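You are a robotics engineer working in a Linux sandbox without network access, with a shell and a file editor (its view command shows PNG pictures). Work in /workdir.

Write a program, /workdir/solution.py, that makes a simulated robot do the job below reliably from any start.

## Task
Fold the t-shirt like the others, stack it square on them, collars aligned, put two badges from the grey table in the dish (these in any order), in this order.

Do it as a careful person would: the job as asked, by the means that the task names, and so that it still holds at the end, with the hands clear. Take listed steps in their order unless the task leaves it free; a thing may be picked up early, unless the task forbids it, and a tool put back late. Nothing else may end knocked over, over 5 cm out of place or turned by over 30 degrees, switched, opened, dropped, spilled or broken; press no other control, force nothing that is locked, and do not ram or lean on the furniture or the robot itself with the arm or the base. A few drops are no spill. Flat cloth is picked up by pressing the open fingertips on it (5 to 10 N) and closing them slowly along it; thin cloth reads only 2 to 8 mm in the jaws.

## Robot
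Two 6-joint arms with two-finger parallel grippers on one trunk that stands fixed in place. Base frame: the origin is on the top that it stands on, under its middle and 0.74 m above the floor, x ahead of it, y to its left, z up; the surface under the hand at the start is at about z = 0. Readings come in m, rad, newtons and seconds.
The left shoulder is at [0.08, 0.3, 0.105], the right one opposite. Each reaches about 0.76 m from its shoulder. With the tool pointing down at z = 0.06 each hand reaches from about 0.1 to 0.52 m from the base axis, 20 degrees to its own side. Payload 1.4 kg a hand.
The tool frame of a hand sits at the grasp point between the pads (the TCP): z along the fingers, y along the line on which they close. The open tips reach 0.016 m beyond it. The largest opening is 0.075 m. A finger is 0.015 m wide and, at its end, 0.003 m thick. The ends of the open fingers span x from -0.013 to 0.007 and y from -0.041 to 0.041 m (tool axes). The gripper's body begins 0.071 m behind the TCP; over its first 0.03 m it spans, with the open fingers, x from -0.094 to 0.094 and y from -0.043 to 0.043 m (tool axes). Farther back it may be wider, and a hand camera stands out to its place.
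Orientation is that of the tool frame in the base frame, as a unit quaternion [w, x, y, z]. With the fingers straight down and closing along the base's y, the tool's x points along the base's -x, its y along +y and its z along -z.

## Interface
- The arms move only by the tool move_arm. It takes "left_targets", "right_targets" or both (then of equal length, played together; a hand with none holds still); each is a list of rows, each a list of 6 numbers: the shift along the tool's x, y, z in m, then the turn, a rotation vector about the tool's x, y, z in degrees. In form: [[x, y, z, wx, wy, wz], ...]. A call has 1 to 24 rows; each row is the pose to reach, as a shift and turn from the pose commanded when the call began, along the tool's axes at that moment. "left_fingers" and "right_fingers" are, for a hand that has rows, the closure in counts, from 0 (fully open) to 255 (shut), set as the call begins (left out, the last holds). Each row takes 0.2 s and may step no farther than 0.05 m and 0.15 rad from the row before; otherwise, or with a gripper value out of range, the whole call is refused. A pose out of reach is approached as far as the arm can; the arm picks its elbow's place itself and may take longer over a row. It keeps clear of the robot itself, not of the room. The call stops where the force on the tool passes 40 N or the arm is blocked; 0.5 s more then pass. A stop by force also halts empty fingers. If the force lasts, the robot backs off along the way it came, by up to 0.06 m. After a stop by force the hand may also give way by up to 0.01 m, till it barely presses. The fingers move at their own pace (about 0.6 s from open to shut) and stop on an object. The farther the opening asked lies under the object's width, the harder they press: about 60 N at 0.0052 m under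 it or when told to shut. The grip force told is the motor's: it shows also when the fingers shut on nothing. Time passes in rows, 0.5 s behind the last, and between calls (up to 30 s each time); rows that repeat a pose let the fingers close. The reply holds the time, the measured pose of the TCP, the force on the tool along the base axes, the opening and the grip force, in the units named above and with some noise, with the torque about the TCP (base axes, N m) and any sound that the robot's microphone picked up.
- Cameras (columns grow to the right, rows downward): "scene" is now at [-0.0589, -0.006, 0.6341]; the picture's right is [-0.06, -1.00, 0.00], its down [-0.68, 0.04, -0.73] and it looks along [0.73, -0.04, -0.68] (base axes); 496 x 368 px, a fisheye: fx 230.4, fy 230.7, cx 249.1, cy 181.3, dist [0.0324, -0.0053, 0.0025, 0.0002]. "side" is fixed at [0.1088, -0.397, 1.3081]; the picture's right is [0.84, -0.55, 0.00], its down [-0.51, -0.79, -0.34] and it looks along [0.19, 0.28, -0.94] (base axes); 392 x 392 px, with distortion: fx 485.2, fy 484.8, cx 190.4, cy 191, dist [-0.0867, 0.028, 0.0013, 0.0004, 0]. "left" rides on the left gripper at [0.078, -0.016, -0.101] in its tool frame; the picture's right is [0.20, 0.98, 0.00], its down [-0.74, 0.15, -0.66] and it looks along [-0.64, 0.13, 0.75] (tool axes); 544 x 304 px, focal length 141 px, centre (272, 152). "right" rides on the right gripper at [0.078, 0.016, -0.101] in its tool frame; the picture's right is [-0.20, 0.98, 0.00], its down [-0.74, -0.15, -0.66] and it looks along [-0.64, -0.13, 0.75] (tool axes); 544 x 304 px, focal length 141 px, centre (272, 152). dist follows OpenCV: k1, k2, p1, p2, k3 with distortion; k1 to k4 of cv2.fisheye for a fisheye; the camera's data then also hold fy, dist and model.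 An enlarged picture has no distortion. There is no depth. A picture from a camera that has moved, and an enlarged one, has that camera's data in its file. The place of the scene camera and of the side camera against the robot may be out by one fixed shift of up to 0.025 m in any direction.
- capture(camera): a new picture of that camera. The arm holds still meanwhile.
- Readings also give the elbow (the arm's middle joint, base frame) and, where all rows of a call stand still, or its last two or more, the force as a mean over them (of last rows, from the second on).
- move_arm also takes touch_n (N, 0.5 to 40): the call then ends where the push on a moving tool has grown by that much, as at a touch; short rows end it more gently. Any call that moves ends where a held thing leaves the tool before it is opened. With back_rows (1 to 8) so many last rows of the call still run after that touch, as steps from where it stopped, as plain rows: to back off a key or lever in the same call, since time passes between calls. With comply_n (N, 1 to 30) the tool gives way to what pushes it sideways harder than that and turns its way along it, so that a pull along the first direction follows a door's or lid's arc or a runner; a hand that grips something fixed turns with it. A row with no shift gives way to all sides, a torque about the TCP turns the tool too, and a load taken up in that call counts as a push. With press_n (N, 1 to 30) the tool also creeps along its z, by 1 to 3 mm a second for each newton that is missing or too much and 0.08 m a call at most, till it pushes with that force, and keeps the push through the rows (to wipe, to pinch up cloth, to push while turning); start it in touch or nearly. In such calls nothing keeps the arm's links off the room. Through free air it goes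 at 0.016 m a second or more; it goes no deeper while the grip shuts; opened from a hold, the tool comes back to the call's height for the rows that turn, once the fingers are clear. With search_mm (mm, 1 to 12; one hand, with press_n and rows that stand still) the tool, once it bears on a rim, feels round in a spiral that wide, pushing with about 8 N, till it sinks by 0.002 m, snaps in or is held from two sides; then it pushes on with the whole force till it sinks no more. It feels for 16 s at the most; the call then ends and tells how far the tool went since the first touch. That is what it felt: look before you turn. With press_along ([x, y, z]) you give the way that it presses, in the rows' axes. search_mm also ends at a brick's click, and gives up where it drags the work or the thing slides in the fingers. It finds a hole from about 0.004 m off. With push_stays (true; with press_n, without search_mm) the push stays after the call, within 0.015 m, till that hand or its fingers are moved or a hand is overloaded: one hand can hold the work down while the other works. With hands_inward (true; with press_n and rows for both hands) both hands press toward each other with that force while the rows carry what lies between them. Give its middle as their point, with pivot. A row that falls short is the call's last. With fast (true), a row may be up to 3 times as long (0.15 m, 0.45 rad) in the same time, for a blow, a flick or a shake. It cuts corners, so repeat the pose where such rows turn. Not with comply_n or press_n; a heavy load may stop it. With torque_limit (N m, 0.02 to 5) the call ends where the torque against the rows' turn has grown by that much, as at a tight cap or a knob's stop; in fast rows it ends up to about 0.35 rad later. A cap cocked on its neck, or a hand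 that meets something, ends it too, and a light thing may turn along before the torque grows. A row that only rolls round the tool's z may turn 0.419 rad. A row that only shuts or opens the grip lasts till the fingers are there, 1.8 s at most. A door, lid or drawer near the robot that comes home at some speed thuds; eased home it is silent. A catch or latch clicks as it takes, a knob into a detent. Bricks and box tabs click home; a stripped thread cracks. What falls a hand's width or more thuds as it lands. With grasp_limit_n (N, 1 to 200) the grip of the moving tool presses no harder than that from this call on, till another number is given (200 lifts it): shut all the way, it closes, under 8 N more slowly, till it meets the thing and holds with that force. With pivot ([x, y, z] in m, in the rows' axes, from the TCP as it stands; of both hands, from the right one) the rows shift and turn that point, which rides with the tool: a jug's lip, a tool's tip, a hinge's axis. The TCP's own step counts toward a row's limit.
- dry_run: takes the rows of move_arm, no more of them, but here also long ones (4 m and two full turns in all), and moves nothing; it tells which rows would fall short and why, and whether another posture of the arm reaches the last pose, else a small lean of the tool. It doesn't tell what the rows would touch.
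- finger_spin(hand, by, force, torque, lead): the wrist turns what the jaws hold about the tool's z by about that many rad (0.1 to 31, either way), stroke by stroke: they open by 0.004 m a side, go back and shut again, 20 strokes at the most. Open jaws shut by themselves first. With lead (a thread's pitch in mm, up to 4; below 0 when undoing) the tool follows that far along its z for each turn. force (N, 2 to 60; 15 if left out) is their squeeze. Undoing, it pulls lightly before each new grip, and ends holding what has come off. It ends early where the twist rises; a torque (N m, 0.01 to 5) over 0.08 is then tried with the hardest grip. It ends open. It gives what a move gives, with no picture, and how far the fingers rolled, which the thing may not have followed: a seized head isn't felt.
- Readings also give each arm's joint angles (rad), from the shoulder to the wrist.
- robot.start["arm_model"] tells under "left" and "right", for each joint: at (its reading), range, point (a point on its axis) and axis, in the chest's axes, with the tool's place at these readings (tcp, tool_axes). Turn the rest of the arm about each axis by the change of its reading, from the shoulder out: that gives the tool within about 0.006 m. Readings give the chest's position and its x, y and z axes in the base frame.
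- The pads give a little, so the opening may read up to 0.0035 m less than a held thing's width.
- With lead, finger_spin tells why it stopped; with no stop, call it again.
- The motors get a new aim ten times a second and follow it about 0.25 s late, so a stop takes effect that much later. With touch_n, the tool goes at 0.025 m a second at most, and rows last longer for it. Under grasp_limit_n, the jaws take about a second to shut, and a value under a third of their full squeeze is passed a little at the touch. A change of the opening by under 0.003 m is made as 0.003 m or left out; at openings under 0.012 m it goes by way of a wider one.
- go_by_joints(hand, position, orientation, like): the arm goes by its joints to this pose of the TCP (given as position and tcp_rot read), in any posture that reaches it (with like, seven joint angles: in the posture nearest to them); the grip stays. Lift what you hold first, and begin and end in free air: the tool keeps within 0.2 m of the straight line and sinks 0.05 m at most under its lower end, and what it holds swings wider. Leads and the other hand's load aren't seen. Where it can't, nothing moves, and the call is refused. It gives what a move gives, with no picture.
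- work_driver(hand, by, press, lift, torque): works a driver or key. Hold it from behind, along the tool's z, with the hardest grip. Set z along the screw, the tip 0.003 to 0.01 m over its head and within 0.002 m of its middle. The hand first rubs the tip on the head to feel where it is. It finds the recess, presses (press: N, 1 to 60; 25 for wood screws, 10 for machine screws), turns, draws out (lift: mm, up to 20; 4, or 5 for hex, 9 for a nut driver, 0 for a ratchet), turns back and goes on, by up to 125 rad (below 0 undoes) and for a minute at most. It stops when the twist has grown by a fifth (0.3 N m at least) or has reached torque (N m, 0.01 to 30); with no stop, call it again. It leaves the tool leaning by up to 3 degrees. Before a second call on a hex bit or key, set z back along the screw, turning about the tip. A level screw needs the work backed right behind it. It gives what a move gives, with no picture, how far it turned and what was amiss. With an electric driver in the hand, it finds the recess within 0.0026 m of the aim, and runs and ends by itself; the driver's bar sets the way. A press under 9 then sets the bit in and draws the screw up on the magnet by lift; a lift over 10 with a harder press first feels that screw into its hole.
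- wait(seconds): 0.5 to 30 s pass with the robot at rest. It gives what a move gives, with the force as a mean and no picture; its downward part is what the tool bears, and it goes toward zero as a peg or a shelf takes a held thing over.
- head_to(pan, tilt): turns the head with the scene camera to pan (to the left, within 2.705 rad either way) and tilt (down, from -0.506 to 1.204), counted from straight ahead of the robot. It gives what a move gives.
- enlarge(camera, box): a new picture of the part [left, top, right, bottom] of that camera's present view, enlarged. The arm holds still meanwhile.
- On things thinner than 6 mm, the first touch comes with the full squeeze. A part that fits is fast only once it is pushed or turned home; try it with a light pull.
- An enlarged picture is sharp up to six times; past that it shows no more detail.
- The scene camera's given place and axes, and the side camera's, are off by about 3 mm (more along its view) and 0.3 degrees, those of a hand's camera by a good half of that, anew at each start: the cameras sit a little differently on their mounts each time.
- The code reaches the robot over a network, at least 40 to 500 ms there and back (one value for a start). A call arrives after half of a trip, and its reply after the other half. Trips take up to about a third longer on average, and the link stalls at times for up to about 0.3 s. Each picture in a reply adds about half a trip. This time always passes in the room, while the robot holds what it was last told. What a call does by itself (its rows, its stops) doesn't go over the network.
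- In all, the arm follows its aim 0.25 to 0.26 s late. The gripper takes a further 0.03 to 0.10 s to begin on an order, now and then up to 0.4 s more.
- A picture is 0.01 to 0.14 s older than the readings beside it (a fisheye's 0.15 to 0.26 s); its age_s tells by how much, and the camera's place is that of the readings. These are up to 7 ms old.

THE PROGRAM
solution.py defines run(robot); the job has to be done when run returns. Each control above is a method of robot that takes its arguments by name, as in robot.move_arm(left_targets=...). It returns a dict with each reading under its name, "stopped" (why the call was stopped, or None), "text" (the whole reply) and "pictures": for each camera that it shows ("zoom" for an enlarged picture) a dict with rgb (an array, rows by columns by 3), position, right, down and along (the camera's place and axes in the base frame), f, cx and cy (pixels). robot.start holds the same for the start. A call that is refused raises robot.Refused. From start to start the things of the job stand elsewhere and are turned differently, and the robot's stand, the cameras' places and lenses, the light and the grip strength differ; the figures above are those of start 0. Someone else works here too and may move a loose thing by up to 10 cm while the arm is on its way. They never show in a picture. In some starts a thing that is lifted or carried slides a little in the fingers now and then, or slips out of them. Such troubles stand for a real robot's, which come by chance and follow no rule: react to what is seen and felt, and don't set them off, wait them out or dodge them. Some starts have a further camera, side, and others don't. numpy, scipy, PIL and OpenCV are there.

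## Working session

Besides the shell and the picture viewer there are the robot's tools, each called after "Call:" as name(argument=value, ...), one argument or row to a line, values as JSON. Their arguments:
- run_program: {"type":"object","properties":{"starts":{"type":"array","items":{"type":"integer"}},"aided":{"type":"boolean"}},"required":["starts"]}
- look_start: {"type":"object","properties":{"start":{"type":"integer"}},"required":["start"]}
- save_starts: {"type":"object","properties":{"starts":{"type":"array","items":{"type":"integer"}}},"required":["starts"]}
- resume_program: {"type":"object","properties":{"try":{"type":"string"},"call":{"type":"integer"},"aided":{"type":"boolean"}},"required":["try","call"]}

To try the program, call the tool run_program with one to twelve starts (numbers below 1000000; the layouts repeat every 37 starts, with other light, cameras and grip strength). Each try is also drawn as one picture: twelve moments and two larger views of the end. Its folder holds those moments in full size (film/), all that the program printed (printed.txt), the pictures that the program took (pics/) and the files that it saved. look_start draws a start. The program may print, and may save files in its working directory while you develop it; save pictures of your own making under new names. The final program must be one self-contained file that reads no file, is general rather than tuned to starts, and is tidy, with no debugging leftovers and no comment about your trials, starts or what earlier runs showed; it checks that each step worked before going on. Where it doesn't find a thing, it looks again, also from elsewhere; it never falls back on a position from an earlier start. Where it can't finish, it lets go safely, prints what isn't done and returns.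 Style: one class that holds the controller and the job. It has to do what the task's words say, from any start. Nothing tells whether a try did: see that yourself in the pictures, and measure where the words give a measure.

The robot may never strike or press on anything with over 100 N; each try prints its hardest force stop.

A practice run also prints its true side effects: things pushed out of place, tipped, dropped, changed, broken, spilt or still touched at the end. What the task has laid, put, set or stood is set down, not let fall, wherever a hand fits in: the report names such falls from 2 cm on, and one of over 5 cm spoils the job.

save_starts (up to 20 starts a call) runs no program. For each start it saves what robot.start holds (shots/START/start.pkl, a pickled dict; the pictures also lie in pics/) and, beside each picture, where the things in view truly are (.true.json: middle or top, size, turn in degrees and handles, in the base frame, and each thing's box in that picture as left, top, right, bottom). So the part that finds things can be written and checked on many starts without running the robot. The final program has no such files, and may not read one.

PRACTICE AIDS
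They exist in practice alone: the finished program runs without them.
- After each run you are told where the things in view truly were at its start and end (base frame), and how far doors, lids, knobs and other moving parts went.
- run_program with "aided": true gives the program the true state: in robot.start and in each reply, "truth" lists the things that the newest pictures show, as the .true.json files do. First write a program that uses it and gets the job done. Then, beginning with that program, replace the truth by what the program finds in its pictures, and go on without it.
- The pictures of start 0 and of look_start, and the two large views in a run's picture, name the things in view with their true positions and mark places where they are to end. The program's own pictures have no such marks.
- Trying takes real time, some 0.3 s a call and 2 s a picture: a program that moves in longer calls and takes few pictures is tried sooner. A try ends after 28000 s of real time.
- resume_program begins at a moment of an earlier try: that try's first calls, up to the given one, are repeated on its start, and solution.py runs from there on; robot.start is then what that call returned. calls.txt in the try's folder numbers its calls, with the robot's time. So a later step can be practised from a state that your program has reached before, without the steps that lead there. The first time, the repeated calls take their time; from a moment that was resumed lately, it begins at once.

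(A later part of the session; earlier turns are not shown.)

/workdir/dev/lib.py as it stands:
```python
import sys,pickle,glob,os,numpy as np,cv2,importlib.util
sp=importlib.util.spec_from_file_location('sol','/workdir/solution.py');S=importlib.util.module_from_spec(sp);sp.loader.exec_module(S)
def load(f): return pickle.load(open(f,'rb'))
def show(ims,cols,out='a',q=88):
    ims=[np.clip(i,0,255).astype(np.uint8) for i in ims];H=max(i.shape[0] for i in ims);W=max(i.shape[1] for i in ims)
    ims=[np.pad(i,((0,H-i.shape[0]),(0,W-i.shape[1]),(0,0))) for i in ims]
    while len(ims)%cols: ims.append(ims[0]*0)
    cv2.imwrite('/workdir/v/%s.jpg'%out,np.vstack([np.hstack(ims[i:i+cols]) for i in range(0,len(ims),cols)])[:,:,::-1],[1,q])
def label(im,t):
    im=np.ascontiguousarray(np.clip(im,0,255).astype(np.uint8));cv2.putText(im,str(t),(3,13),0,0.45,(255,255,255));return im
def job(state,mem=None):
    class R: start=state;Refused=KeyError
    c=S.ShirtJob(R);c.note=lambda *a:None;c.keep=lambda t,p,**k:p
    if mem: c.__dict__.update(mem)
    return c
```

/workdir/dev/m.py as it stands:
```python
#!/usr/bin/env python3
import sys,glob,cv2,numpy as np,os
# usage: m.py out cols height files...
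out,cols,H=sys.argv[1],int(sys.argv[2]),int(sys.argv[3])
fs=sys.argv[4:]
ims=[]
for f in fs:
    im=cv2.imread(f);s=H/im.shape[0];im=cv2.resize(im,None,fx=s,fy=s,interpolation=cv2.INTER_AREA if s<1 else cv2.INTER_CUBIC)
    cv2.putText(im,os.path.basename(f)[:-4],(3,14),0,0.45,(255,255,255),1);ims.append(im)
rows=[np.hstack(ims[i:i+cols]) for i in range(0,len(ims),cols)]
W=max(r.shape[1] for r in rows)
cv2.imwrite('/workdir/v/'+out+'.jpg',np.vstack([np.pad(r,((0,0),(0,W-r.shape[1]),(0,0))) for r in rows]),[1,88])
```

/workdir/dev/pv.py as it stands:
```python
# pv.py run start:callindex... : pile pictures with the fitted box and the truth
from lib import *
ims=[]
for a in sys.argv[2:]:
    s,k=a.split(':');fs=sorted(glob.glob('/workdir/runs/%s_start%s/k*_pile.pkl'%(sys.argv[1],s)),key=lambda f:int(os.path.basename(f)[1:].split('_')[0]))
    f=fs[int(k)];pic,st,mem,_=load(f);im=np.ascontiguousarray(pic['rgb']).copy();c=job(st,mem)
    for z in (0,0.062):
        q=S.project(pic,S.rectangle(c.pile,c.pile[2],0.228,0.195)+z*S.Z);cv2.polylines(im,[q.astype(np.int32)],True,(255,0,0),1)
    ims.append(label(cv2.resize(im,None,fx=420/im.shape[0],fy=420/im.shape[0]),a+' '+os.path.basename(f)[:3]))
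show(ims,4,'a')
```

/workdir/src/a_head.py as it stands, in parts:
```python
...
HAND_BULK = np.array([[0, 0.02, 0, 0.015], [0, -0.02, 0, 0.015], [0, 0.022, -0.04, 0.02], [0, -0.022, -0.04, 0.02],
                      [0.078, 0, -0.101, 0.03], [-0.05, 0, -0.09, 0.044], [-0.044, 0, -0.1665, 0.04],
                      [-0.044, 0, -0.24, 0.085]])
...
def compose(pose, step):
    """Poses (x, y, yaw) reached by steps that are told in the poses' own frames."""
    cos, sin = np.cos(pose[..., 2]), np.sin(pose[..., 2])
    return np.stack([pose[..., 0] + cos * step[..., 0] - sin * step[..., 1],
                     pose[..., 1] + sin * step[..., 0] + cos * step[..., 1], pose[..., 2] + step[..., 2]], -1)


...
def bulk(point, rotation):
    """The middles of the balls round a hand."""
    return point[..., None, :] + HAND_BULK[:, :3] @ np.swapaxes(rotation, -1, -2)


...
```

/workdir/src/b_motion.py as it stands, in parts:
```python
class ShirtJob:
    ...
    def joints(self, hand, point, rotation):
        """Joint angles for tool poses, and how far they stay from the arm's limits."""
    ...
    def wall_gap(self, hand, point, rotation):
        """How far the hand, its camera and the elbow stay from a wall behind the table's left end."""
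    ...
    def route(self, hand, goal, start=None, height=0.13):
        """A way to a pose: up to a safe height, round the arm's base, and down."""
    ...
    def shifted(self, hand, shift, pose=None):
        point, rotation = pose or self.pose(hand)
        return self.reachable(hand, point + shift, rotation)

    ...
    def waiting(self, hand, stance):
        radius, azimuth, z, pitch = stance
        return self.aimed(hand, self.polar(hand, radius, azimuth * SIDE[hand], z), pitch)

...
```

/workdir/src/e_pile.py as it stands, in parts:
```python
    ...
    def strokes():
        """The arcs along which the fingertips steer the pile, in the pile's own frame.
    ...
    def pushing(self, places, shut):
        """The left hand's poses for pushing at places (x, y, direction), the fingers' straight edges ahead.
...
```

```bash
cd /workdir/dev; ls ../runs/050_start1 ../runs/050_start1/film | head -80; python3 pv.py 050 1:6 1:7 1:8 26:10 26:11 26:12 13:6 13:7
```

```text
../runs/050_start1:
calls.txt
film
film.png
k01_survey.jpg
k01_survey.pkl
k02_survey.jpg
k02_survey.pkl
k03_survey.jpg
k03_survey.pkl
k04_pile.jpg
k04_pile.pkl
k05_pile.jpg
k05_pile.pkl
k06_pile.jpg
k06_pile.pkl
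k07_pile.jpg
k07_pile.pkl
k08_things.jpg
k08_things.pkl
k09_carried.jpg
k09_carried.pkl
k10_things.jpg
k10_things.pkl
k11_carried.jpg
k11_carried.pkl
k12_things.jpg
k12_things.pkl
k13_things.jpg
k13_things.pkl
k14_carried.jpg
k14_carried.pkl
k15_things.jpg
k15_things.pkl
k16_shirt.jpg
k16_shirt.pkl
k17_pile.jpg
k17_pile.pkl
k18_pile.jpg
k18_pile.pkl
k19_pile.jpg
k19_pile.pkl
k20_pile.jpg
k20_pile.pkl
k21_pile.jpg
k21_pile.pkl
k22_pile.jpg
k22_pile.pkl
k23_pile.jpg
k23_pile.pkl
k24_pile.jpg
k24_pile.pkl
k25_things.jpg
k25_things.pkl
k26_carried.jpg
k26_carried.pkl
k27_things.jpg
k27_things.pkl
log.txt
pics
printed.txt
solution.py

../runs/050_start1/film:
00_0s.png
01_9s.png
02_27s.png
03_54s.png
04_71s.png
05_88s.png
06_106s.png
07_129s.png
08_159s.png
09_211s.png
10_259s.png
11_304s.png
```

View /workdir/v/a.jpg

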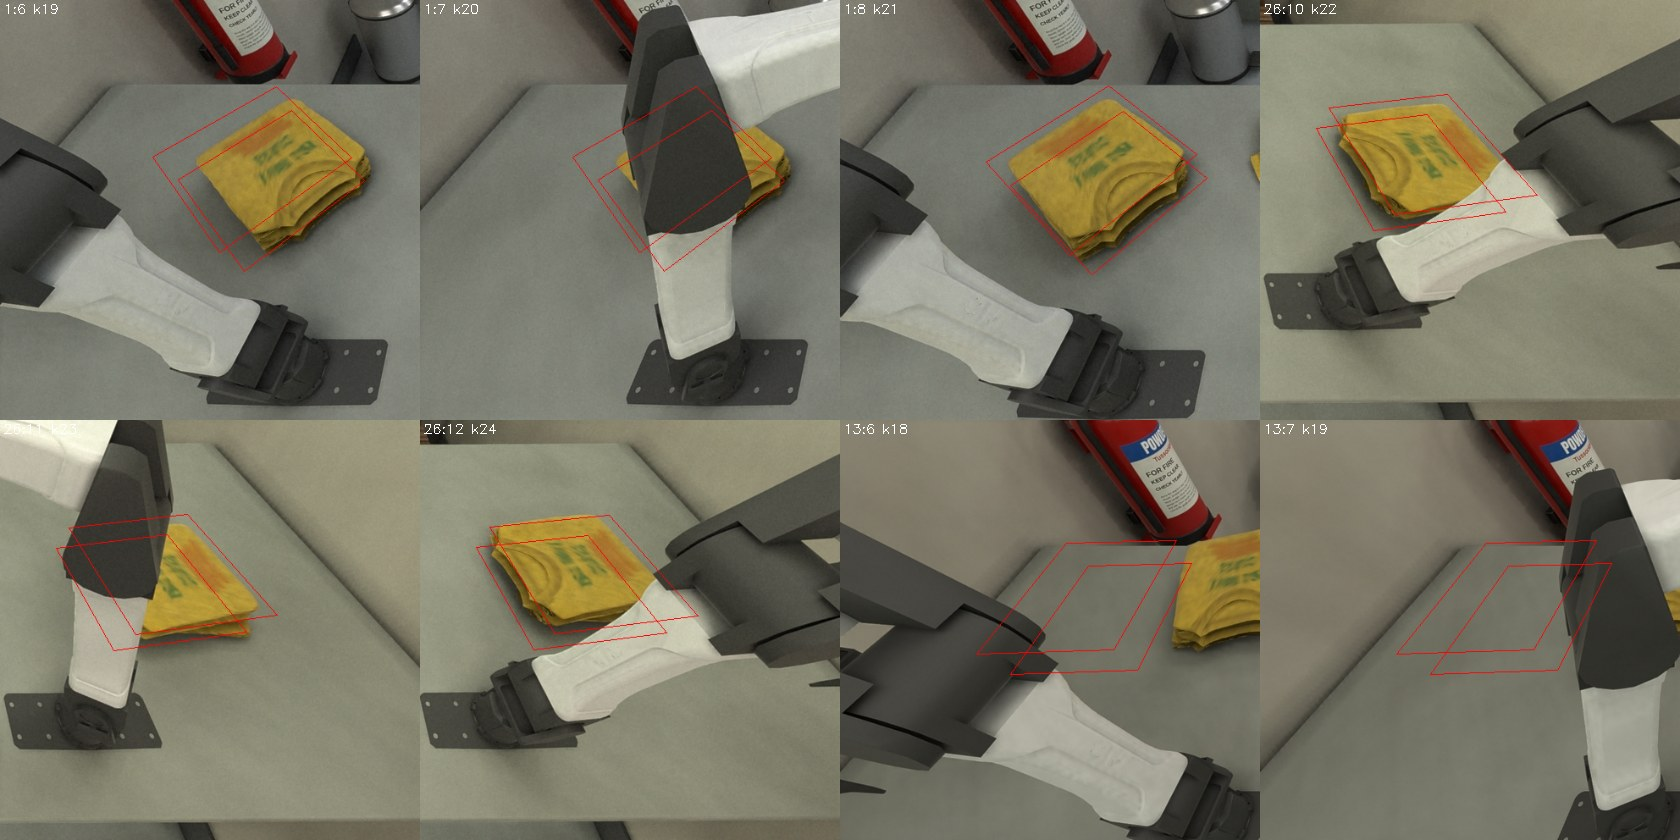

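```bash
cd /workdir; sed -n 108,118p runs/050_start1/calls.txt | cut -c1-420; echo; sed -n 116,122p runs/050_start26/calls.txt | cut -c1-420; echo; sed -n 86,92p runs/050_start13/calls.txt | cut -c1-420; cat runs/050_start13/printed.txt | cut -c1-400
```

```text
108 192.1 s move_arm
109 192.5 s enlarge
110 193.2 s dry_run
111 197.4 s move_arm
112 198.5 s move_arm
113 200.8 s move_arm
114 202.2 s move_arm
115 203.5 s move_arm
116 205.0 s move_arm
117 205.3 s dry_run
118 206.8 s move_arm

116 178.5 s dry_run
117 182.7 s move_arm
118 183.5 s move_arm
119 186.2 s move_arm
120 187.5 s move_arm
121 188.5 s move_arm
122 188.6 s dry_run

86 127.3 s dry_run
87 131.1 s move_arm
88 131.9 s move_arm
89 134.1 s move_arm
90 137.7 s move_arm
91 138.9 s move_arm
92 138.9 s dry_run
shift_pile: the arm stopped: stopped in row 15 (left hand): the force on the tool passed its limit at 40 N (the readings are from after the stop); the commanded pose is now the measured one
shift_pile: the arm stopped: stopped in row 9 (left hand): the force on the tool passed its limit at 40 N (the readings are from after the stop); the commanded pose is now the measured one
```

```bash
cd /workdir/dev; python3 m.py a 3 560 ../runs/050_start1/film/09_211s.png ../runs/050_start26/film/0[789]* ../runs/050_start13/film/0[78]*; ls ../runs/050_start26/film ../runs/050_start13/film
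```

```text
../runs/050_start13/film:
00_0s.png
01_7s.png
02_33s.png
03_53s.png
04_73s.png
05_93s.png
06_119s.png
07_143s.png
08_174s.png
09_205s.png
10_261s.png
11_292s.png

../runs/050_start26/film:
00_0s.png
01_9s.png
02_33s.png
03_57s.png
04_75s.png
05_103s.png
06_124s.png
07_155s.png
08_184s.png
09_231s.png
10_272s.png
11_324s.png
```

View /workdir/v/a.jpg

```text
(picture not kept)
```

```bash
cd /workdir; grep -h -E "took" runs/050_*/log.txt runs/047_*/log.txt | awk '{print $0}' | cut -c18-120 | head -40; grep -h "pinch" runs/047_*/log.txt | grep -o -E "[lr] p\[[^]]*\]" | awk -F'[][, ]+' '{s=($1=="l")?0.3:-0.3; r=sqrt(($3-0.06)^2+($4-s)^2); b=int(r*20); n[b]++; z[b]+=$5; if(!(b in mn)||$5<mn[b])mn[b]=$5; if($5>mx[b])mx[b]=$5} END{for(b in n) print b/20, n[b], z[b]/n[b], mn[b], mx[b]}' | sort -n; grep -c "stop l" runs/047_*/log.txt; grep -h -B1 "stop [lr]" runs/047_*/log.txt | cut -c1-170 | head -60
```

```text
 took r p[0.35, -0.265, 0.021] f[1.1, 0.0, 3.2] gap0.0330
 took r p[0.203, -0.082, 0.03] f[-2.1, -1.6, -0.1] gap0.0023
 took r p[0.221, -0.212, 0.02] f[0.1, 0.9, 0.9] gap0.0536
 took r p[0.228, -0.208, 0.02] f[-1.5, -0.4, 0.0] gap0.0529
 took r p[0.225, -0.311, 0.031] f[-0.5, 0.2, 3.8] gap0.0021
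 took r p[0.33, -0.023, 0.03] f[1.1, 0.9, 2.5] gap0.0024
 took r p[0.461, 0.057, 0.021] f[-0.4, -0.6, -1.0] gap0.0329
 took r p[0.492, -0.147, 0.017] f[5.8, 1.9, 2.7] gap0.0333
 took r p[0.274, -0.364, 0.033] f[2.1, -0.7, 4.5] gap0.0021
 took r p[0.455, -0.303, 0.022] f[-4.3, -0.9, -0.1] gap0.0333
 took r p[0.282, -0.272, 0.021] f[2.9, -0.3, 0.7] gap0.0330
 took r p[0.388, -0.156, 0.03] f[-2.5, 1.5, 0.2] gap0.0020
 took r p[0.113, -0.07, 0.021] f[-0.5, 0.8, 2.3] gap0.0333
 took r p[0.233, -0.321, 0.029] f[0.1, 0.8, 2.2] gap0.0020
 took r p[0.445, -0.226, 0.029] f[-3.1, 1.8, 0.1] gap0.0023
 took r p[0.156, -0.15, 0.022] f[1.4, -1.6, 0.7] gap0.0330
 took r p[0.152, -0.058, 0.021] f[-0.8, 3.5, 2.8] gap0.0332
 took r p[0.464, -0.278, 0.022] f[0.9, -0.5, -0.3] gap0.0338
 took r p[0.274, -0.372, 0.029] f[-1.1, 0.4, 0.4] gap0.0023
 took r p[0.444, -0.169, 0.031] f[-1.0, 0.5, 2.0] gap0.0022
 took r p[0.407, -0.087, 0.021] f[-2.7, -2.1, 0.4] gap0.0330
 took r p[0.252, -0.338, 0.03] f[0.1, 0.0, 2.3] gap0.0022
 took r p[0.422, -0.386, 0.018] f[-2.9, 0.3, -0.3] gap0.0330
 took r p[0.519, -0.339, 0.021] f[7.7, -0.1, 0.2] gap0.0601
 took r p[0.235, -0.312, 0.021] f[-0.2, 1.0, 0.8] gap0.0329
 took r p[0.241, -0.125, 0.03] f[0.3, -1.7, 2.7] gap0.0023
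 took r p[0.284, -0.413, 0.03] f[-0.3, 0.6, 0.6] gap0.0023
 took r p[0.35, -0.455, 0.02] f[0.5, -0.2, 2.3] gap0.0336
 took r p[0.394, -0.366, 0.019] f[0.3, 0.3, -0.9] gap0.0331
 took r p[0.229, -0.195, 0.021] f[0.0, 0.1, -0.9] gap0.0536
 took r p[0.214, -0.576, 0.021] f[-2.5, 2.1, 1.5] gap0.0336
 took r p[0.54, -0.42, 0.021] f[-0.7, 1.6, 1.2] gap0.0620
 took r p[0.454, -0.304, 0.02] f[-4.8, 0.6, 0.3] gap0.0331
 took r p[0.282, -0.532, 0.02] f[-2.0, 1.3, -0.2] gap0.0333
 took r p[0.441, -0.382, 0.02] f[1.3, 0.3, -0.6] gap0.0331
 took r p[0.282, -0.272, 0.02] f[-2.0, -0.1, -0.4] gap0.0330
 took r p[0.291, -0.273, 0.019] f[-2.8, 0.6, -0.6] gap0.0333
 took r p[0.388, -0.157, 0.03] f[-1.3, 0.1, 1.1] gap0.0020
 took r p[0.113, -0.069, 0.022] f[-1.2, -0.3, 2.5] gap0.0330
 took r p[0.232, -0.32, 0.028] f[-2.0, 0.4, 0.8] gap0.0020
0.1 7 0.0184286 0.018 0.02
0.15 45 0.0193111 0.016 0.026
0.2 51 0.0194706 0.016 0.026
0.25 15 0.0200667 0.015 0.028
0.3 7 0.0192857 0.016 0.021
0.35 39 0.0191026 0.015 0.024
0.4 38 0.0198158 0.016 0.029
0.45 35 0.0201429 0.015 0.03
0.5 30 0.0205 0.015 0.028
0.55 8 0.021 0.015 0.028
0.6 9 0.0214444 0.013 0.03
runs/047_start0/log.txt:0
runs/047_start18/log.txt:0
runs/047_start2/log.txt:0
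runs/047_start20/log.txt:0
runs/047_start21/log.txt:0
runs/047_start22/log.txt:0
runs/047_start26/log.txt:4
runs/047_start3/log.txt:0
runs/047_start34/log.txt:0
runs/047_start5/log.txt:0
runs/047_start6/log.txt:0
runs/047_start7/log.txt:0
[   67|  144| 53] pinch r p[0.383, -0.047, 0.022] f[0.0, 1.2, 6.0] gap0.0016
[   71|  177| 54] stop r p[0.423, 0.04, 0.42] f[-0.7, -0.7, -2.0] gap0.0000
--
[  436| 2423|291] took r p[0.35, -0.455, 0.02] f[0.5, -0.2, 2.3] gap0.0336
[  443| 2443|295] stop r p[0.223, -0.188, 0.046] f[0.0, -0.2, 1.0] gap0.0334
[  443| 2443|295] touched r p[0.223, -0.188, 0.046] f[0.0, -0.2, 1.0] gap0.0334
[  444| 2447|296] stop r p[0.223, -0.191, 0.044] f[0.5, -0.8, 2.3] gap0.0334
--
[  490| 1949|342] took r p[0.54, -0.42, 0.021] f[-0.7, 1.6, 1.2] gap0.0620
[  500| 1964|347] stop r p[-0.008, -0.552, 0.045] f[1.5, 1.1, -1.8] gap0.0620
[  500| 1964|347] touched r p[-0.008, -0.552, 0.045] f[1.5, 1.1, -1.8] gap0.0620
[  502| 1966|348] stop r p[-0.01, -0.552, 0.04] f[-0.1, 2.0, -0.7] gap0.0620
--
[   43|   40| 30] took r p[0.282, -0.272, 0.02] f[-2.0, -0.1, -0.4] gap0.0330
[   44|   42| 31] stop r p[0.3, -0.272, 0.06] f[-1.4, 0.2, 0.1] gap0.0000
[   44|   42| 31] the arm stopped: stopped in row 4 (left hand): the held thing left the tool; the commanded pose is now the measured one
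[   47|   44| 33] stop r p[0.3, -0.272, 0.03] f[0.4, -0.3, 3.5] gap0.0000
[   47|   44| 33] touched r p[0.3, -0.272, 0.03] f[0.4, -0.3, 3.5] gap0.0000
[   48|   45| 34] stop r p[0.3, -0.272, 0.03] f[-2.3, -0.6, 3.1] gap0.0000
--
[ 1380| 3179|856] took r p[0.227, -0.312, 0.03] f[-1.1, 0.1, 1.1] gap0.0023
[ 1388| 3200|860] stop r p[0.188, -0.002, 0.037] f[-1.0, -0.6, 2.6] gap0.0021
--
[ 1407| 3220|874] took r p[0.393, -0.32, 0.02] f[-4.1, -0.6, -0.1] gap0.0334
[ 1414| 3235|878] stop r p[0.248, -0.01, 0.052] f[-3.8, -4.8, -0.8] gap0.0330
[ 1414| 3235|878] touched r p[0.248, -0.01, 0.052] f[-3.8, -4.8, -0.8] gap0.0330
[ 1415| 3238|879] stop r p[0.248, -0.011, 0.052] f[-3.2, -3.7, 0.3] gap0.0330
--
[  634| 2829|443] push [-0.015, -0.102, 1.571] [0.011, 0.059, 0.048] [[-0.06, 0.08, -0.94], [-0.04, 0.09, -1.16]]
[  640| 2835|445] stop l p[0.294, 0.331, 0.056] f[0.1, -0.1, 5.6] gap0.0750
--
[  654| 2862|462] push [-0.019, -0.102, 1.571] [0.023, 0.118, 0.216] [[-0.06, 0.08, -0.93], [-0.03, 0.1, -1.28]]
[  661| 2868|464] stop l p[0.29, 0.33, 0.056] f[-2.6, -0.1, 3.4] gap0.0750
--
[  672| 2892|476] push [-0.044, -0.102, 1.571] [0.062, 0.126, -0.112] [[-0.06, 0.08, -0.86], [0.01, 0.1, -1.68]]
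[  679| 2899|478] stop l p[0.279, 0.309, 0.056] f[0.5, -0.2, 3.8] gap0.0750
--
[  690| 2926|491] push [-0.011, -0.102, 1.571] [-0.0, 0.156, 0.8] [[-0.06, 0.08, -0.96], [-0.06, 0.08, -0.94]]
[  697| 2932|493] stop l p[0.299, 0.336, 0.055] f[-1.2, 0.6, 4.6] gap0.0750
--
[  476| 2499|374] took r p[0.375, -0.351, 0.02] f[-0.9, 0.3, 0.4] gap0.0331
[  478| 2502|375] stop r p[0.357, -0.292, 0.059] f[1.2, -0.2, -0.8] gap0.0000
[  478| 2502|375] the arm stopped: stopped in row 5 (right hand): the held thing left the tool; the commanded pose is now the measured one
[  481| 2504|377] stop r p[0.357, -0.292, 0.031] f[-3.5, -0.2, 0.8] gap0.0000
[  481| 2504|377] touched r p[0.357, -0.292, 0.031] f[-3.5, -0.2, 0.8] gap0.0000
[  482| 2505|378] stop r p[0.356, -0.292, 0.031] f[-4.2, -0.6, 0.6] gap0.0000
--
[   63|   72| 49] took r p[0.419, -0.301, 0.023] f[-3.9, 0.7, 0.3] gap0.0332
[   65|   76| 50] stop r p[0.416, -0.384, 0.063] f[-1.0, 0.4, 0.2] gap0.0000
--
[   46|   47| 30] took r p[0.301, -0.266, 0.021] f[-2.4, 0.1, -0.6] gap0.0333
[   48|   49| 31] stop r p[0.322, -0.266, 0.059] f[-0.8, 0.0, 0.4] gap0.0000
[   48|   49| 31] the arm stopped: stopped in row 5 (right hand): the held thing left the tool; the commanded pose is now the measured one
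[   51|   52| 33] stop r p[0.32, -0.267, 0.032] f[-1.4, 0.9, 1.1] gap0.0000
[   51|   52| 33] touched r p[0.32, -0.267, 0.032] f[-1.4, 0.9, 1.1] gap0.0000
[   53|   53| 34] stop r p[0.32, -0.267, 0.032] f[3.1, 1.1, 1.8] gap0.0000
--
[   70|   68| 45] took r p[0.315, -0.268, 0.02] f[-2.1, 0.1, -0.4] gap0.0331
[   72|   71| 46] stop r p[0.327, -0.267, 0.061] f[-0.5, 1.1, 0.4] gap0.0000
[   72|   71| 46] the arm stopped: stopped in row 5 (right hand): the held thing left the tool; the commanded pose is now the measured one
```

```bash
cd /workdir; for s in 2 21 34; do echo "== $s"; grep -v -E "things|took|put |'shirt" runs/050_start$s/log.txt | cut -c1-290 | head -50; done
```

```text
== 2
[   13|   16| 12] survey [-0.009, -0.003, -0.012] 0.596 0.484 -0.71 [0.385, 0.147, -0.145] 0.95
[   17|   20| 14] pile seen [0.387, 0.146, 6.105] 1.0 [(0.383, 0.154, -0.21), (0.376, 0.15, -0.17), (0.382, 0.147, -0.19)]
[   17|   21| 15] pile seen [0.386, 0.145, -0.149] 1.0 [(0.383, 0.154, -0.21), (0.376, 0.15, -0.17), (0.382, 0.147, -0.19)]
[   17|   22| 16] pile seen [0.386, 0.145, -0.153] 1.0 [(0.383, 0.154, -0.21), (0.376, 0.15, -0.17), (0.382, 0.147, -0.19)]
[   17|   33| 17] push 18 7 [-0.04, 0.153, 0.512] 3.476 [[0.0, 0.0], [0.1, 0.0]]
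[   41|   48| 24] pile seen [0.372, 0.3, 0.337] 1.0 [(0.368, 0.298, 0.31), (0.364, 0.297, 0.33), (0.369, 0.301, 0.31)]
[   41|   48| 25] push 31 4 [-0.098, 0.016, -0.32] 2.148 [[-0.1, 0.0], [0.1, 0.0]]
[   54|   62| 32] pile seen [0.283, 0.293, 0.035] 1.0 [(0.279, 0.291, 0.03), (0.272, 0.288, 0.05), (0.278, 0.293, 0.03)]
[   65|   74| 41] FETCH
[   65|   75| 42] pile seen [0.283, 0.293, 0.031] 1.0 [(0.279, 0.291, 0.03), (0.272, 0.288, 0.05), (0.278, 0.293, 0.03)]
[   65|   83| 43] push 44 2 [0.008, -0.059, 0.27] 6.927 [[-0.27, -0.13], [0.1, 0.0]]
[   85|  107| 50] pile seen [0.298, 0.235, 0.413] 1.0 [(0.292, 0.238, 0.35), (0.286, 0.235, 0.35), (0.294, 0.234, 0.38)]
[   85|  110| 51] push 2 3 [0.08, 0.003, 0.08] 4.439 [[0.1, 0.0], [0.22, 0.0]]
[  100|  152| 58] pile seen [0.377, 0.281, 0.567] 0.975 [(0.368, 0.285, 0.49), (0.369, 0.285, 0.52), (0.375, 0.282, 0.54)]
[  100|  153| 59] push 23 0 [0.001, 0.02, -0.12] 3.783 [[0.1, 0.0], [0.1, 0.0]]
[  113|  164| 66] pile seen [0.37, 0.299, 0.469] 0.95 [(0.36, 0.3, 0.4), (0.361, 0.302, 0.42), (0.368, 0.299, 0.44)]
[  113|  165| 67] push 47 3 [-0.019, -0.077, -0.48] 2.448 [[-0.17, -0.29], [0.1, 0.0]]
[  118|  169| 69] stop l p[0.356, 0.408, 0.102] f[0.1, -3.6, 2.0] gap0.0748
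[  118|  169| 69] touched l p[0.356, 0.408, 0.102] f[0.1, -3.6, 2.0] gap0.0748
[  119|  170| 70] stop l p[0.355, 0.407, 0.1] f[-1.1, -0.5, -1.6] gap0.0750
[  119|  170| 70] touched l p[0.355, 0.407, 0.1] f[-1.1, -0.5, -1.6] gap0.0750
[  121|  171| 71] stop l p[0.356, 0.407, 0.091] f[-0.5, -1.2, -1.7] gap0.0750
[  121|  171| 71] touched l p[0.356, 0.407, 0.091] f[-0.5, -1.2, -1.7] gap0.0750
[  122|  172| 72] FAIL shift_pile the fingers came down on the pile
[  129|  181| 79] pile seen [0.37, 0.3, 0.47] 0.925 [(0.36, 0.3, 0.4), (0.361, 0.302, 0.42), (0.368, 0.299, 0.44)]
[  129|  193| 80] push 47 3 [-0.019, -0.077, -0.48] 2.441 [[-0.17, -0.29], [0.1, 0.0]]
[  140|  197| 82] stop l p[0.356, 0.408, 0.105] f[-2.9, -4.7, 0.5] gap0.0748
[  140|  197| 82] touched l p[0.356, 0.408, 0.105] f[-2.9, -4.7, 0.5] gap0.0748
[  142|  198| 83] stop l p[0.356, 0.408, 0.099] f[-2.0, -1.5, -1.2] gap0.0750
[  142|  198| 83] touched l p[0.356, 0.408, 0.099] f[-2.0, -1.5, -1.2] gap0.0750
[  143|  200| 84] stop l p[0.355, 0.408, 0.086] f[-1.5, -1.9, -1.4] gap0.0750
[  143|  200| 84] touched l p[0.355, 0.408, 0.086] f[-1.5, -1.9, -1.4] gap0.0750
[  144|  201| 85] FAIL shift_pile the fingers came down on the pile
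[  152|  209| 92] pile seen [0.37, 0.299, 0.472] 0.95 [(0.36, 0.3, 0.4), (0.361, 0.302, 0.42), (0.368, 0.299, 0.44)]
[  152|  220| 93] push 47 3 [-0.019, -0.077, -0.48] 2.439 [[-0.17, -0.29], [0.1, 0.0]]
[  163|  224| 95] stop l p[0.356, 0.408, 0.101] f[-2.1, -5.2, 1.9] gap0.0748
[  163|  224| 95] touched l p[0.356, 0.408, 0.101] f[-2.1, -5.2, 1.9] gap0.0748
[  165|  225| 96] stop l p[0.356, 0.408, 0.098] f[-2.0, -2.3, -1.9] gap0.0750
[  165|  225| 96] touched l p[0.356, 0.408, 0.098] f[-2.0, -2.3, -1.9] gap0.0750
[  166|  226| 97] stop l p[0.355, 0.407, 0.092] f[-0.5, -1.4, -1.9] gap0.0750
[  166|  226| 97] touched l p[0.355, 0.407, 0.092] f[-0.5, -1.4, -1.9] gap0.0750
[  167|  228| 98] FAIL shift_pile the fingers came down on the pile
[  173|  233|103] failed the fingers came down on the pile
== 21
[   11|   14| 12] survey [-0.004, -0.006, -0.017] 0.652 0.358 -0.836 [0.166, -0.56, 3.485] 0.975
[   21|   24| 17] pile seen [0.167, 0.561, 2.813] 1.0 []
[   30|   35| 21] pile seen [0.167, 0.56, 2.807] 1.0 []
[  116|  197| 75] pinch r p[0.175, 0.102, 0.026] f[-1.5, 3.9, 4.1] gap0.0044
[  128|  264| 80] FETCH
[  135|  270| 85] pile seen [0.167, 0.56, 2.801] 1.0 []
[  135|  281| 86] push 35 9 [-0.155, 0.106, -1.2] 5.059 [[0.1, 0.0], [0.1, 0.0]]
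[  163|  298| 95] pile seen [0.313, 0.422, 2.21] 1.0 []
[  163|  298| 96] push 11 5 [0.11, -0.041, -0.72] 4.585 [[0.1, 0.0], [0.22, 0.0]]
[  184|  315|105] pile seen [0.266, 0.541, 1.788] 0.975 []
[  184|  315|106] push 35 2 [-0.059, 0.011, -0.36] 3.767 [[-0.01, -0.1], [0.0, 0.0]]
[  202|  330|115] pile seen [0.268, 0.488, 1.505] 1.0 []
[  202|  330|116] push 31 0 [-0.02, 0.001, -0.064] 3.697 [[0.0, 0.0], [0.1, 0.0]]
[  219|  346|125] pile seen [0.266, 0.476, 1.482] 1.0 []
[  219|  346|126] push 47 5 [-0.041, -0.11, -0.72] 3.592 [[0.1, 0.0], [0.1, 0.0]]
[  239|  364|135] pile seen [0.364, 0.428, 0.838] 1.0 []
[  239|  364|136] push 23 0 [0.001, 0.02, -0.12] 3.024 [[0.1, 0.0], [0.1, 0.0]]
[  257|  377|145] pile seen [0.356, 0.443, 0.687] 0.975 []
[  257|  377|146] push 47 5 [-0.041, -0.11, -0.72] 2.021 [[0.1, 0.0], [0.1, 0.0]]
[  276|  393|155] pile seen [0.394, 0.343, 0.154] 0.8 []
[  276|  393|156] push 45 1 [-0.004, -0.04, -0.18] 1.649 [[0.1, 0.0], [0.1, 0.0]]
[  290|  405|163] pile seen [0.397, 0.315, -0.082] 0.825 [(0.394, 0.31, 0.03), (0.389, 0.315, -0.12), (0.394, 0.308, -0.14)]
[  290|  405|163] RETURN
[  290|  406|164] pile seen [0.397, 0.314, -0.067] 0.825 [(0.394, 0.31, 0.03), (0.389, 0.315, -0.12), (0.394, 0.308, -0.14)]
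[  290|  419|165] push 22 8 [-0.088, 0.147, 1.08] 5.186 [[0.1, 0.0], [0.1, 0.0]]
[  319|  438|174] pile seen [0.314, 0.471, 0.93] 1.0 []
[  319|  438|175] push 34 3 [-0.077, -0.019, 0.48] 4.27 [[-0.05, -0.02], [0.1, 0.0]]
[  337|  456|184] pile seen [0.279, 0.405, 1.247] 0.8 []
[  337|  456|185] push 10 11 [0.165, 0.145, 1.44] 3.495 [[0.1, 0.0], [0.1, 0.0]]
[  357|  475|194] pile seen [0.202, 0.654, 2.19] 0.9 []
[  357|  475|195] push 27 10 [-0.218, 0.024, -0.22] 4.244 [[-0.12, -0.2], [0.1, 0.0]]
[  363|  478|196] stop l p[0.158, 0.74, 0.137] f[-0.5, -7.9, 2.6] gap0.0751
[  363|  478|196] FAIL return_pile the arm stopped: stopped in row 18 (right hand): the arm was blocked (forearm on something outside); the commanded pose is now the measured one
[  376|  488|206] pile seen [0.202, 0.654, 2.175] 0.95 []
[  376|  499|207] push 27 10 [-0.218, 0.024, -0.22] 4.213 [[-0.12, -0.2], [0.1, 0.0]]
[  389|  501|208] stop l p[0.168, 0.746, 0.136] f[0.1, -5.3, 2.0] gap0.0751
[  389|  501|208] FAIL return_pile the arm stopped: stopped in row 18 (right hand): the force on the tool passed its limit at 40 N (the readings are from after the stop); the commanded pose is now the measured one
[  402|  510|218] pile seen [0.201, 0.654, 2.188] 0.95 []
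[  402|  522|219] push 27 10 [-0.218, 0.024, -0.22] 4.241 [[-0.12, -0.2], [0.1, 0.0]]
[  415|  524|220] stop l p[0.147, 0.738, 0.134] f[6.5, 2.1, 4.5] gap0.0751
[  415|  524|220] FAIL return_pile the arm stopped: stopped in row 18 (right hand): the arm was blocked; the commanded pose is now the measured one
[  421|  528|225] failed the arm stopped: stopped in row 18 (right hand): the arm was blocked; the commanded pose is now the measured one
== 34
[    9|   10| 12] survey [-0.01, 0.0, -0.014] 0.546 0.436 -0.758 [0.267, 0.235, 0.016] 1.0
[   13|   13| 14] pile seen [0.268, 0.235, 0.02] 1.0 [(0.264, 0.237, -0.02), (0.256, 0.229, 0.02), (0.264, 0.234, 0.0)]
[   13|   14| 15] pile seen [0.268, 0.235, 0.016] 1.0 [(0.264, 0.237, -0.02), (0.256, 0.229, 0.02), (0.264, 0.234, 0.0)]
[   13|   15| 16] pile seen [0.268, 0.236, 0.019] 1.0 [(0.264, 0.237, -0.02), (0.256, 0.229, 0.02), (0.264, 0.234, 0.0)]
[   13|   19| 20] FETCH
[   13|   20| 21] pile seen [0.268, 0.235, 0.021] 1.0 [(0.264, 0.237, -0.02), (0.256, 0.229, 0.02), (0.264, 0.234, 0.0)]
[   13|   28| 22] push 42 1 [0.003, -0.04, 0.128] 11.513 [[-0.2, 0.0], [0.1, 0.0]]
[   27|   34| 26] FAIL shift_pile the arm would come too near the wall
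[   34|   40| 33] pile seen [0.274, 0.188, 0.185] 1.0 [(0.266, 0.186, 0.14), (0.262, 0.18, 0.17), (0.27, 0.187, 0.14)]
[   34|   47| 34] push 20 0 [-0.001, 0.02, 0.09] 9.599 [[0.1, 0.0], [0.1, 0.0]]
[   50|   56| 41] pile seen [0.271, 0.21, 0.231] 1.0 [(0.264, 0.204, 0.19), (0.26, 0.203, 0.23), (0.267, 0.209, 0.19)]
[   50|   56| 41] banned 6 7.733 2.58 times; it has an f, cx and cy of its own
[   50|   56| 42] push 8 1 [0.04, 0.004, 0.18] 8.539 [[0.1, 0.0], [0.1, 0.0]]
[   63|   66| 49] pile seen [0.32, 0.215, 0.282] 0.95 [(0.311, 0.211, 0.24), (0.312, 0.211, 0.28), (0.318, 0.215, 0.26)]
[   63|   67| 50] push 0 4 [0.1, 0.0, 0.0] 4.345 [[0.1, 0.03], [0.16, 0.14]]
[   77|  105| 57] pile seen [0.426, 0.246, 0.217] 0.975 [(0.418, 0.239, 0.21), (0.417, 0.239, 0.24), (0.423, 0.245, 0.21)]
[   77|  106| 58] push 35 1 [-0.04, 0.005, -0.24] 2.562 [[-0.33, -0.05], [-0.1, 0.0]]
[   87|  132| 65] pile seen [0.387, 0.24, 0.042] 0.95 [(0.385, 0.238, 0.05), (0.38, 0.236, 0.07), (0.383, 0.239, 0.02)]
[   87|  132| 65] RETURN
[   87|  133| 66] pile seen [0.387, 0.241, 0.064] 0.975 [(0.385, 0.238, 0.05), (0.38, 0.236, 0.07), (0.383, 0.239, 0.02)]
[   87|  143| 67] push 25 4 [-0.1, -0.0, 0.0] 2.935 [[-0.15, -0.03], [0.1, 0.0]]
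[  104|  155| 74] pile seen [0.287, 0.224, 0.078] 0.8 [(0.293, 0.218, 0.1), (0.282, 0.218, 0.1), (0.283, 0.223, 0.07)]
```

```bash
cd /workdir/dev; python3 m.py a 3 640 ../runs/050_start2/film/0[05]* ../runs/050_start2/film/11* ../runs/050_start21/film/0[09]* ../runs/050_start21/film/11*; python3 -c "
import pickle
for k,v in sorted(pickle.load(open('layouts.pkl','rb')).items()): print(k,v)"
```

```text
0 (0.596, 0.682, -0.512, [0.349, 0.473, 0.4])
1 (0.548, 0.834, -0.36, [0.291, 0.642, -0.47])
2 (0.596, 0.484, -0.71, [0.385, 0.146, -0.16])
3 (0.596, 0.684, -0.51, [0.282, 0.433, 0.23])
4 (0.594, 0.78, -0.414, [0.366, 0.502, 0.56])
5 (0.548, 0.834, -0.36, [0.347, 0.627, 0.4])
6 (0.544, 0.536, -0.658, [0.318, 0.255, 0.45])
7 (0.546, 0.834, -0.36, [0.337, 0.52, 0.45])
9 (0.594, 0.484, -0.71, [0.402, 0.265, -0.53])
13 (0.546, 0.834, -0.36, [0.379, 0.611, 0.04])
18 (0.498, 0.686, -0.508, [0.295, 0.319, -0.34])
20 (0.496, 0.488, -0.706, [0.297, 0.21, 0.0])
21 (0.652, 0.836, -0.358, [0.167, 0.56, 2.8])
22 (0.544, 0.836, -0.358, [0.235, 0.61, -0.46])
23 (0.548, 0.73, -0.464, [0.333, 0.504, -0.1])
25 (0.644, 0.734, -0.46, [0.268, 0.363, 2.95])
26 (0.65, 0.838, -0.356, [0.253, 0.576, 2.93])
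30 (0.544, 0.832, -0.362, [0.355, 0.612, -0.49])
34 (0.548, 0.436, -0.758, [0.268, 0.235, 0.02])
```

View /workdir/v/a.jpg

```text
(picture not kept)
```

```bash
cd /workdir/dev; cat lib.py; cat > t_w2.py <<'E'
from lib import *
np.set_printoptions(precision=3,suppress=True,linewidth=200)
for s,pile,stroke in ((2,[0.37,0.299,0.469],47),(21,[0.202,0.654,2.19],27),(34,[0.268,0.235,0.021],42),(13,[0.381,0.612,0.034],37)):
    f=sorted(glob.glob('/workdir/runs/050_start%d/k*_pile.pkl'%s))[-1]
    pic,st,mem,_=load(f);c=job(st,mem);c.pile=np.array(pile)
    _,con,shut=c.strokes()
    way=S.compose(c.pile,con[stroke,:2]);P,R,strain=c.pushing(way,shut[stroke])
    print('start',s,'left',c.table_left,strain)
    ab=c.shifted('left',0.07*S.Z,(P[0],R[0]))
    for name,pose in [('start',(P[0],R[0])),('above',ab)]+[('route',p) for p in c.route('left',ab,start=c.waiting('left',S.ACROSS))[2:]]:
        p,r=pose;j=c.joints('left',p,r)[0]
        print(name,p,'joints',j,'gap %.3f'%c.wall_gap('left',p,r),'parts',S.bulk(p,r)[:,1]+S.HAND_BULK[:,3]-c.table_left,'x',r[:,0],'z',r[:,2])
E
python3 t_w2.py; python3 - <<'E'
import pickle
d=pickle.load(open('/workdir/shots/0/start.pkl','rb'))
import pprint; pprint.pprint(d['arm_model']['left'])
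E
```

```text
import sys,pickle,glob,os,numpy as np,cv2,importlib.util
sp=importlib.util.spec_from_file_location('sol','/workdir/solution.py');S=importlib.util.module_from_spec(sp);sp.loader.exec_module(S)
def load(f): return pickle.load(open(f,'rb'))
def show(ims,cols,out='a',q=88):
    ims=[np.clip(i,0,255).astype(np.uint8) for i in ims];H=max(i.shape[0] for i in ims);W=max(i.shape[1] for i in ims)
    ims=[np.pad(i,((0,H-i.shape[0]),(0,W-i.shape[1]),(0,0))) for i in ims]
    while len(ims)%cols: ims.append(ims[0]*0)
    cv2.imwrite('/workdir/v/%s.jpg'%out,np.vstack([np.hstack(ims[i:i+cols]) for i in range(0,len(ims),cols)])[:,:,::-1],[1,q])
def label(im,t):
    im=np.ascontiguousarray(np.clip(im,0,255).astype(np.uint8));cv2.putText(im,str(t),(3,13),0,0.45,(255,255,255));return im
def job(state,mem=None):
    class R: start=state;Refused=KeyError
    c=S.ShirtJob(R);c.note=lambda *a:None;c.keep=lambda t,p,**k:p
    if mem: c.__dict__.update(mem)
    return c
start 2 left 0.48399999999999965 [0.665 0.398]
start [0.353 0.426 0.044] joints [ 0.445 -0.036  2.213  0.67   1.76  -1.597] gap 0.005 parts [-0.051 -0.034 -0.059 -0.04  -0.124  0.003 -0.029 -0.005] x [ 0.494 -0.852 -0.172] z [ 0.177  0.292 -0.94 ]
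above [0.353 0.426 0.114] joints [ 0.445 -0.097  1.984  0.959  1.76  -1.597] gap 0.005 parts [-0.051 -0.034 -0.059 -0.04  -0.124  0.003 -0.029 -0.005] x [ 0.494 -0.852 -0.172] z [ 0.177  0.292 -0.94 ]
route [0.442 0.183 0.15 ] joints [-0.252  0.148  1.617  0.88   1.65  -0.778] gap 0.147 parts [-0.269 -0.303 -0.26  -0.298 -0.307 -0.226 -0.23  -0.182] x [-0.755 -0.528 -0.388] z [ 0.48  -0.042 -0.876]
route [0.418 0.32  0.14 ] joints [ 0.108  0.028  1.772  0.944  1.7   -1.176] gap 0.086 parts [-0.143 -0.155 -0.145 -0.157 -0.225 -0.088 -0.111 -0.078] x [-0.208 -0.943 -0.259] z [ 0.368  0.17  -0.914]
route [0.353 0.426 0.13 ] joints [ 0.445 -0.1    1.923  1.024  1.76  -1.597] gap 0.005 parts [-0.051 -0.034 -0.059 -0.04  -0.124  0.003 -0.029 -0.005] x [ 0.494 -0.852 -0.172] z [ 0.177  0.292 -0.94 ]
route [0.353 0.426 0.114] joints [ 0.445 -0.097  1.984  0.959  1.76  -1.597] gap 0.005 parts [-0.051 -0.034 -0.059 -0.04  -0.124  0.003 -0.029 -0.005] x [ 0.494 -0.852 -0.172] z [ 0.177  0.292 -0.94 ]
start 21 left 0.8360000000000015 [0.502 0.276]
start [0.128 0.77  0.04 ] joints [ 1.517  0.767  1.107  1.047  1.482 -0.673] gap 0.004 parts [-0.062 -0.04  -0.066 -0.042 -0.12  -0.    -0.025  0.004] x [ 0.578 -0.808 -0.117] z [ 0.1    0.213 -0.972]
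above [0.128 0.77  0.11 ] joints [ 1.517  0.805  0.761  1.355  1.482 -0.673] gap 0.004 parts [-0.062 -0.04  -0.066 -0.042 -0.12  -0.    -0.025  0.004] x [ 0.578 -0.808 -0.117] z [ 0.1    0.213 -0.972]
route [0.527 0.401 0.15 ] joints [ 0.264  0.565  1.027  1.087  1.514 -0.335] gap 0.349 parts [-0.403 -0.436 -0.399 -0.435 -0.453 -0.369 -0.381 -0.341] x [-0.739 -0.54  -0.404] z [ 0.444  0.061 -0.894]
route [0.385 0.649 0.14 ] joints [ 0.892  0.697  0.834  1.27   1.495 -0.503] gap 0.119 parts [-0.168 -0.177 -0.171 -0.18  -0.253 -0.115 -0.141 -0.111] x [-0.152 -0.954 -0.259] z [ 0.268  0.212 -0.94 ]
route [0.128 0.77  0.13 ] joints [ 1.517  0.813  0.667  1.421  1.48  -0.673] gap 0.009 parts [-0.061 -0.04  -0.067 -0.043 -0.122 -0.002 -0.029 -0.001] x [ 0.578 -0.805 -0.132] z [ 0.103  0.232 -0.967]
route [0.128 0.77  0.11 ] joints [ 1.517  0.805  0.761  1.355  1.482 -0.673] gap 0.004 parts [-0.062 -0.04  -0.066 -0.042 -0.12  -0.    -0.025  0.004] x [ 0.578 -0.808 -0.117] z [ 0.1    0.213 -0.972]
start 34 left 0.4359999999999996 [0.446 0.2  ]
start [0.243 0.356 0.032] joints [ 0.347 -0.264  2.407  0.934  1.76  -1.239] gap 0.008 parts [-0.065 -0.065 -0.068 -0.067 -0.146 -0.005 -0.03   0.   ] x [ 0.021 -0.98  -0.199] z [-0.004  0.199 -0.98 ]
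above [0.243 0.356 0.102] joints [ 0.347 -0.318  2.162  1.233  1.76  -1.239] gap 0.008 parts [-0.065 -0.065 -0.068 -0.067 -0.146 -0.005 -0.03   0.   ] x [ 0.021 -0.98  -0.199] z [-0.004  0.199 -0.98 ]
route [0.375 0.184 0.15 ] joints [-0.318  0.029  1.707  1.026  1.654 -0.613] gap 0.093 parts [-0.218 -0.256 -0.209 -0.251 -0.242 -0.189 -0.192 -0.144] x [-0.884 -0.313 -0.348] z [ 0.378 -0.036 -0.925]
route [0.323 0.293 0.14 ] joints [ 0.02  -0.138  1.882  1.175  1.705 -0.921] gap 0.064 parts [-0.117 -0.14  -0.116 -0.142 -0.19  -0.072 -0.091 -0.056] x [-0.551 -0.8   -0.237] z [ 0.216  0.138 -0.967]
route [0.243 0.356 0.13 ] joints [ 0.347 -0.315  2.049  1.343  1.76  -1.239] gap 0.008 parts [-0.065 -0.065 -0.068 -0.067 -0.146 -0.005 -0.03   0.   ] x [ 0.021 -0.98  -0.199] z [-0.004  0.199 -0.98 ]
route [0.243 0.356 0.102] joints [ 0.347 -0.318  2.162  1.233  1.76  -1.239] gap 0.008 parts [-0.065 -0.065 -0.068 -0.067 -0.146 -0.005 -0.03   0.   ] x [ 0.021 -0.98  -0.199] z [-0.004  0.199 -0.98 ]
start 13 left 0.834 [1.585 1.166]
start [0.377 0.733 0.043] joints [ 0.994  0.816  1.041  0.835  1.547 -0.616] gap 0.049 parts [-0.085 -0.086 -0.094 -0.095 -0.179 -0.041 -0.078 -0.059] x [ 0.08  -0.936 -0.342] z [ 0.257  0.351 -0.9  ]
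above [0.377 0.733 0.113] joints [ 0.994  0.869  0.667  1.157  1.547 -0.616] gap 0.049 parts [-0.085 -0.086 -0.094 -0.095 -0.179 -0.041 -0.078 -0.059] x [ 0.08  -0.936 -0.342] z [ 0.257  0.351 -0.9  ]
route [0.568 0.285 0.15 ] joints [ 0.001  0.583  1.033  0.951  1.554 -0.306] gap 0.455 parts [-0.515 -0.553 -0.508 -0.55  -0.541 -0.489 -0.493 -0.447] x [-0.803 -0.302 -0.514] z [ 0.544 -0.016 -0.839]
route [0.53 0.53 0.14] joints [ 0.499  0.727  0.818  1.084  1.549 -0.46 ] gap 0.245 parts [-0.277 -0.302 -0.28  -0.306 -0.356 -0.242 -0.267 -0.237] x [-0.477 -0.766 -0.431] z [ 0.441  0.215 -0.872]
route [0.377 0.733 0.13 ] joints [ 0.995  0.826  0.686  1.14   1.545 -0.616] gap 0.053 parts [-0.085 -0.086 -0.095 -0.096 -0.181 -0.045 -0.083 -0.066] x [ 0.089 -0.925 -0.37 ] z [ 0.278  0.38  -0.882]
route [0.377 0.733 0.113] joints [ 0.994  0.869  0.667  1.157  1.547 -0.616] gap 0.049 parts [-0.085 -0.086 -0.094 -0.095 -0.179 -0.041 -0.078 -0.059] x [ 0.08  -0.936 -0.342] z [ 0.257  0.351 -0.9  ]
{'at': [0.00471, 0.43441, 0.0, 1.26554, 1.43745, 1.56678, 0.00838],
 'axis': [[0.0, 0.0, -1.0],
          [0.0047, 1.0, 0.0],
          [0.0, 0.0, 0.0],
          [0.0047, 1.0, 0.0],
          [0.0047, 1.0, 0.0],
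          [1.0, -0.0047, 0.0044],
          [-0.0044, 0.0041, 1.0]],
 'point': [[0.06, 0.3, -0.0409],
           [0.08, 0.2999, 0.0],
           [0.08, 0.2999, 0.0],
           [0.1911, 0.2994, 0.2395],
           [0.4418, 0.2982, 0.2675],
           [0.4816, 0.298, 0.1937],
           [0.4423, 0.2981, 0.1582]],
 'range': [[-2.58309, 3.01942],
           [-1.53589, 2.05949],
           [0.0, 0.0],
           [0.03491, 3.05433],
           [-1.53589, 1.53589],
           [0.03491, 3.10669],
           [-2.05949, 2.05949]],
 'slides': [False, False, False, False, False, False, False],
 'tcp': [0.3988, 0.2974, 0.027],
 'tool_axes': [[-1.0, -0.0037, -0.0043],
               [-0.0037, 1.0, -0.0041],
               [0.0044, -0.0041, -1.0]]}
```

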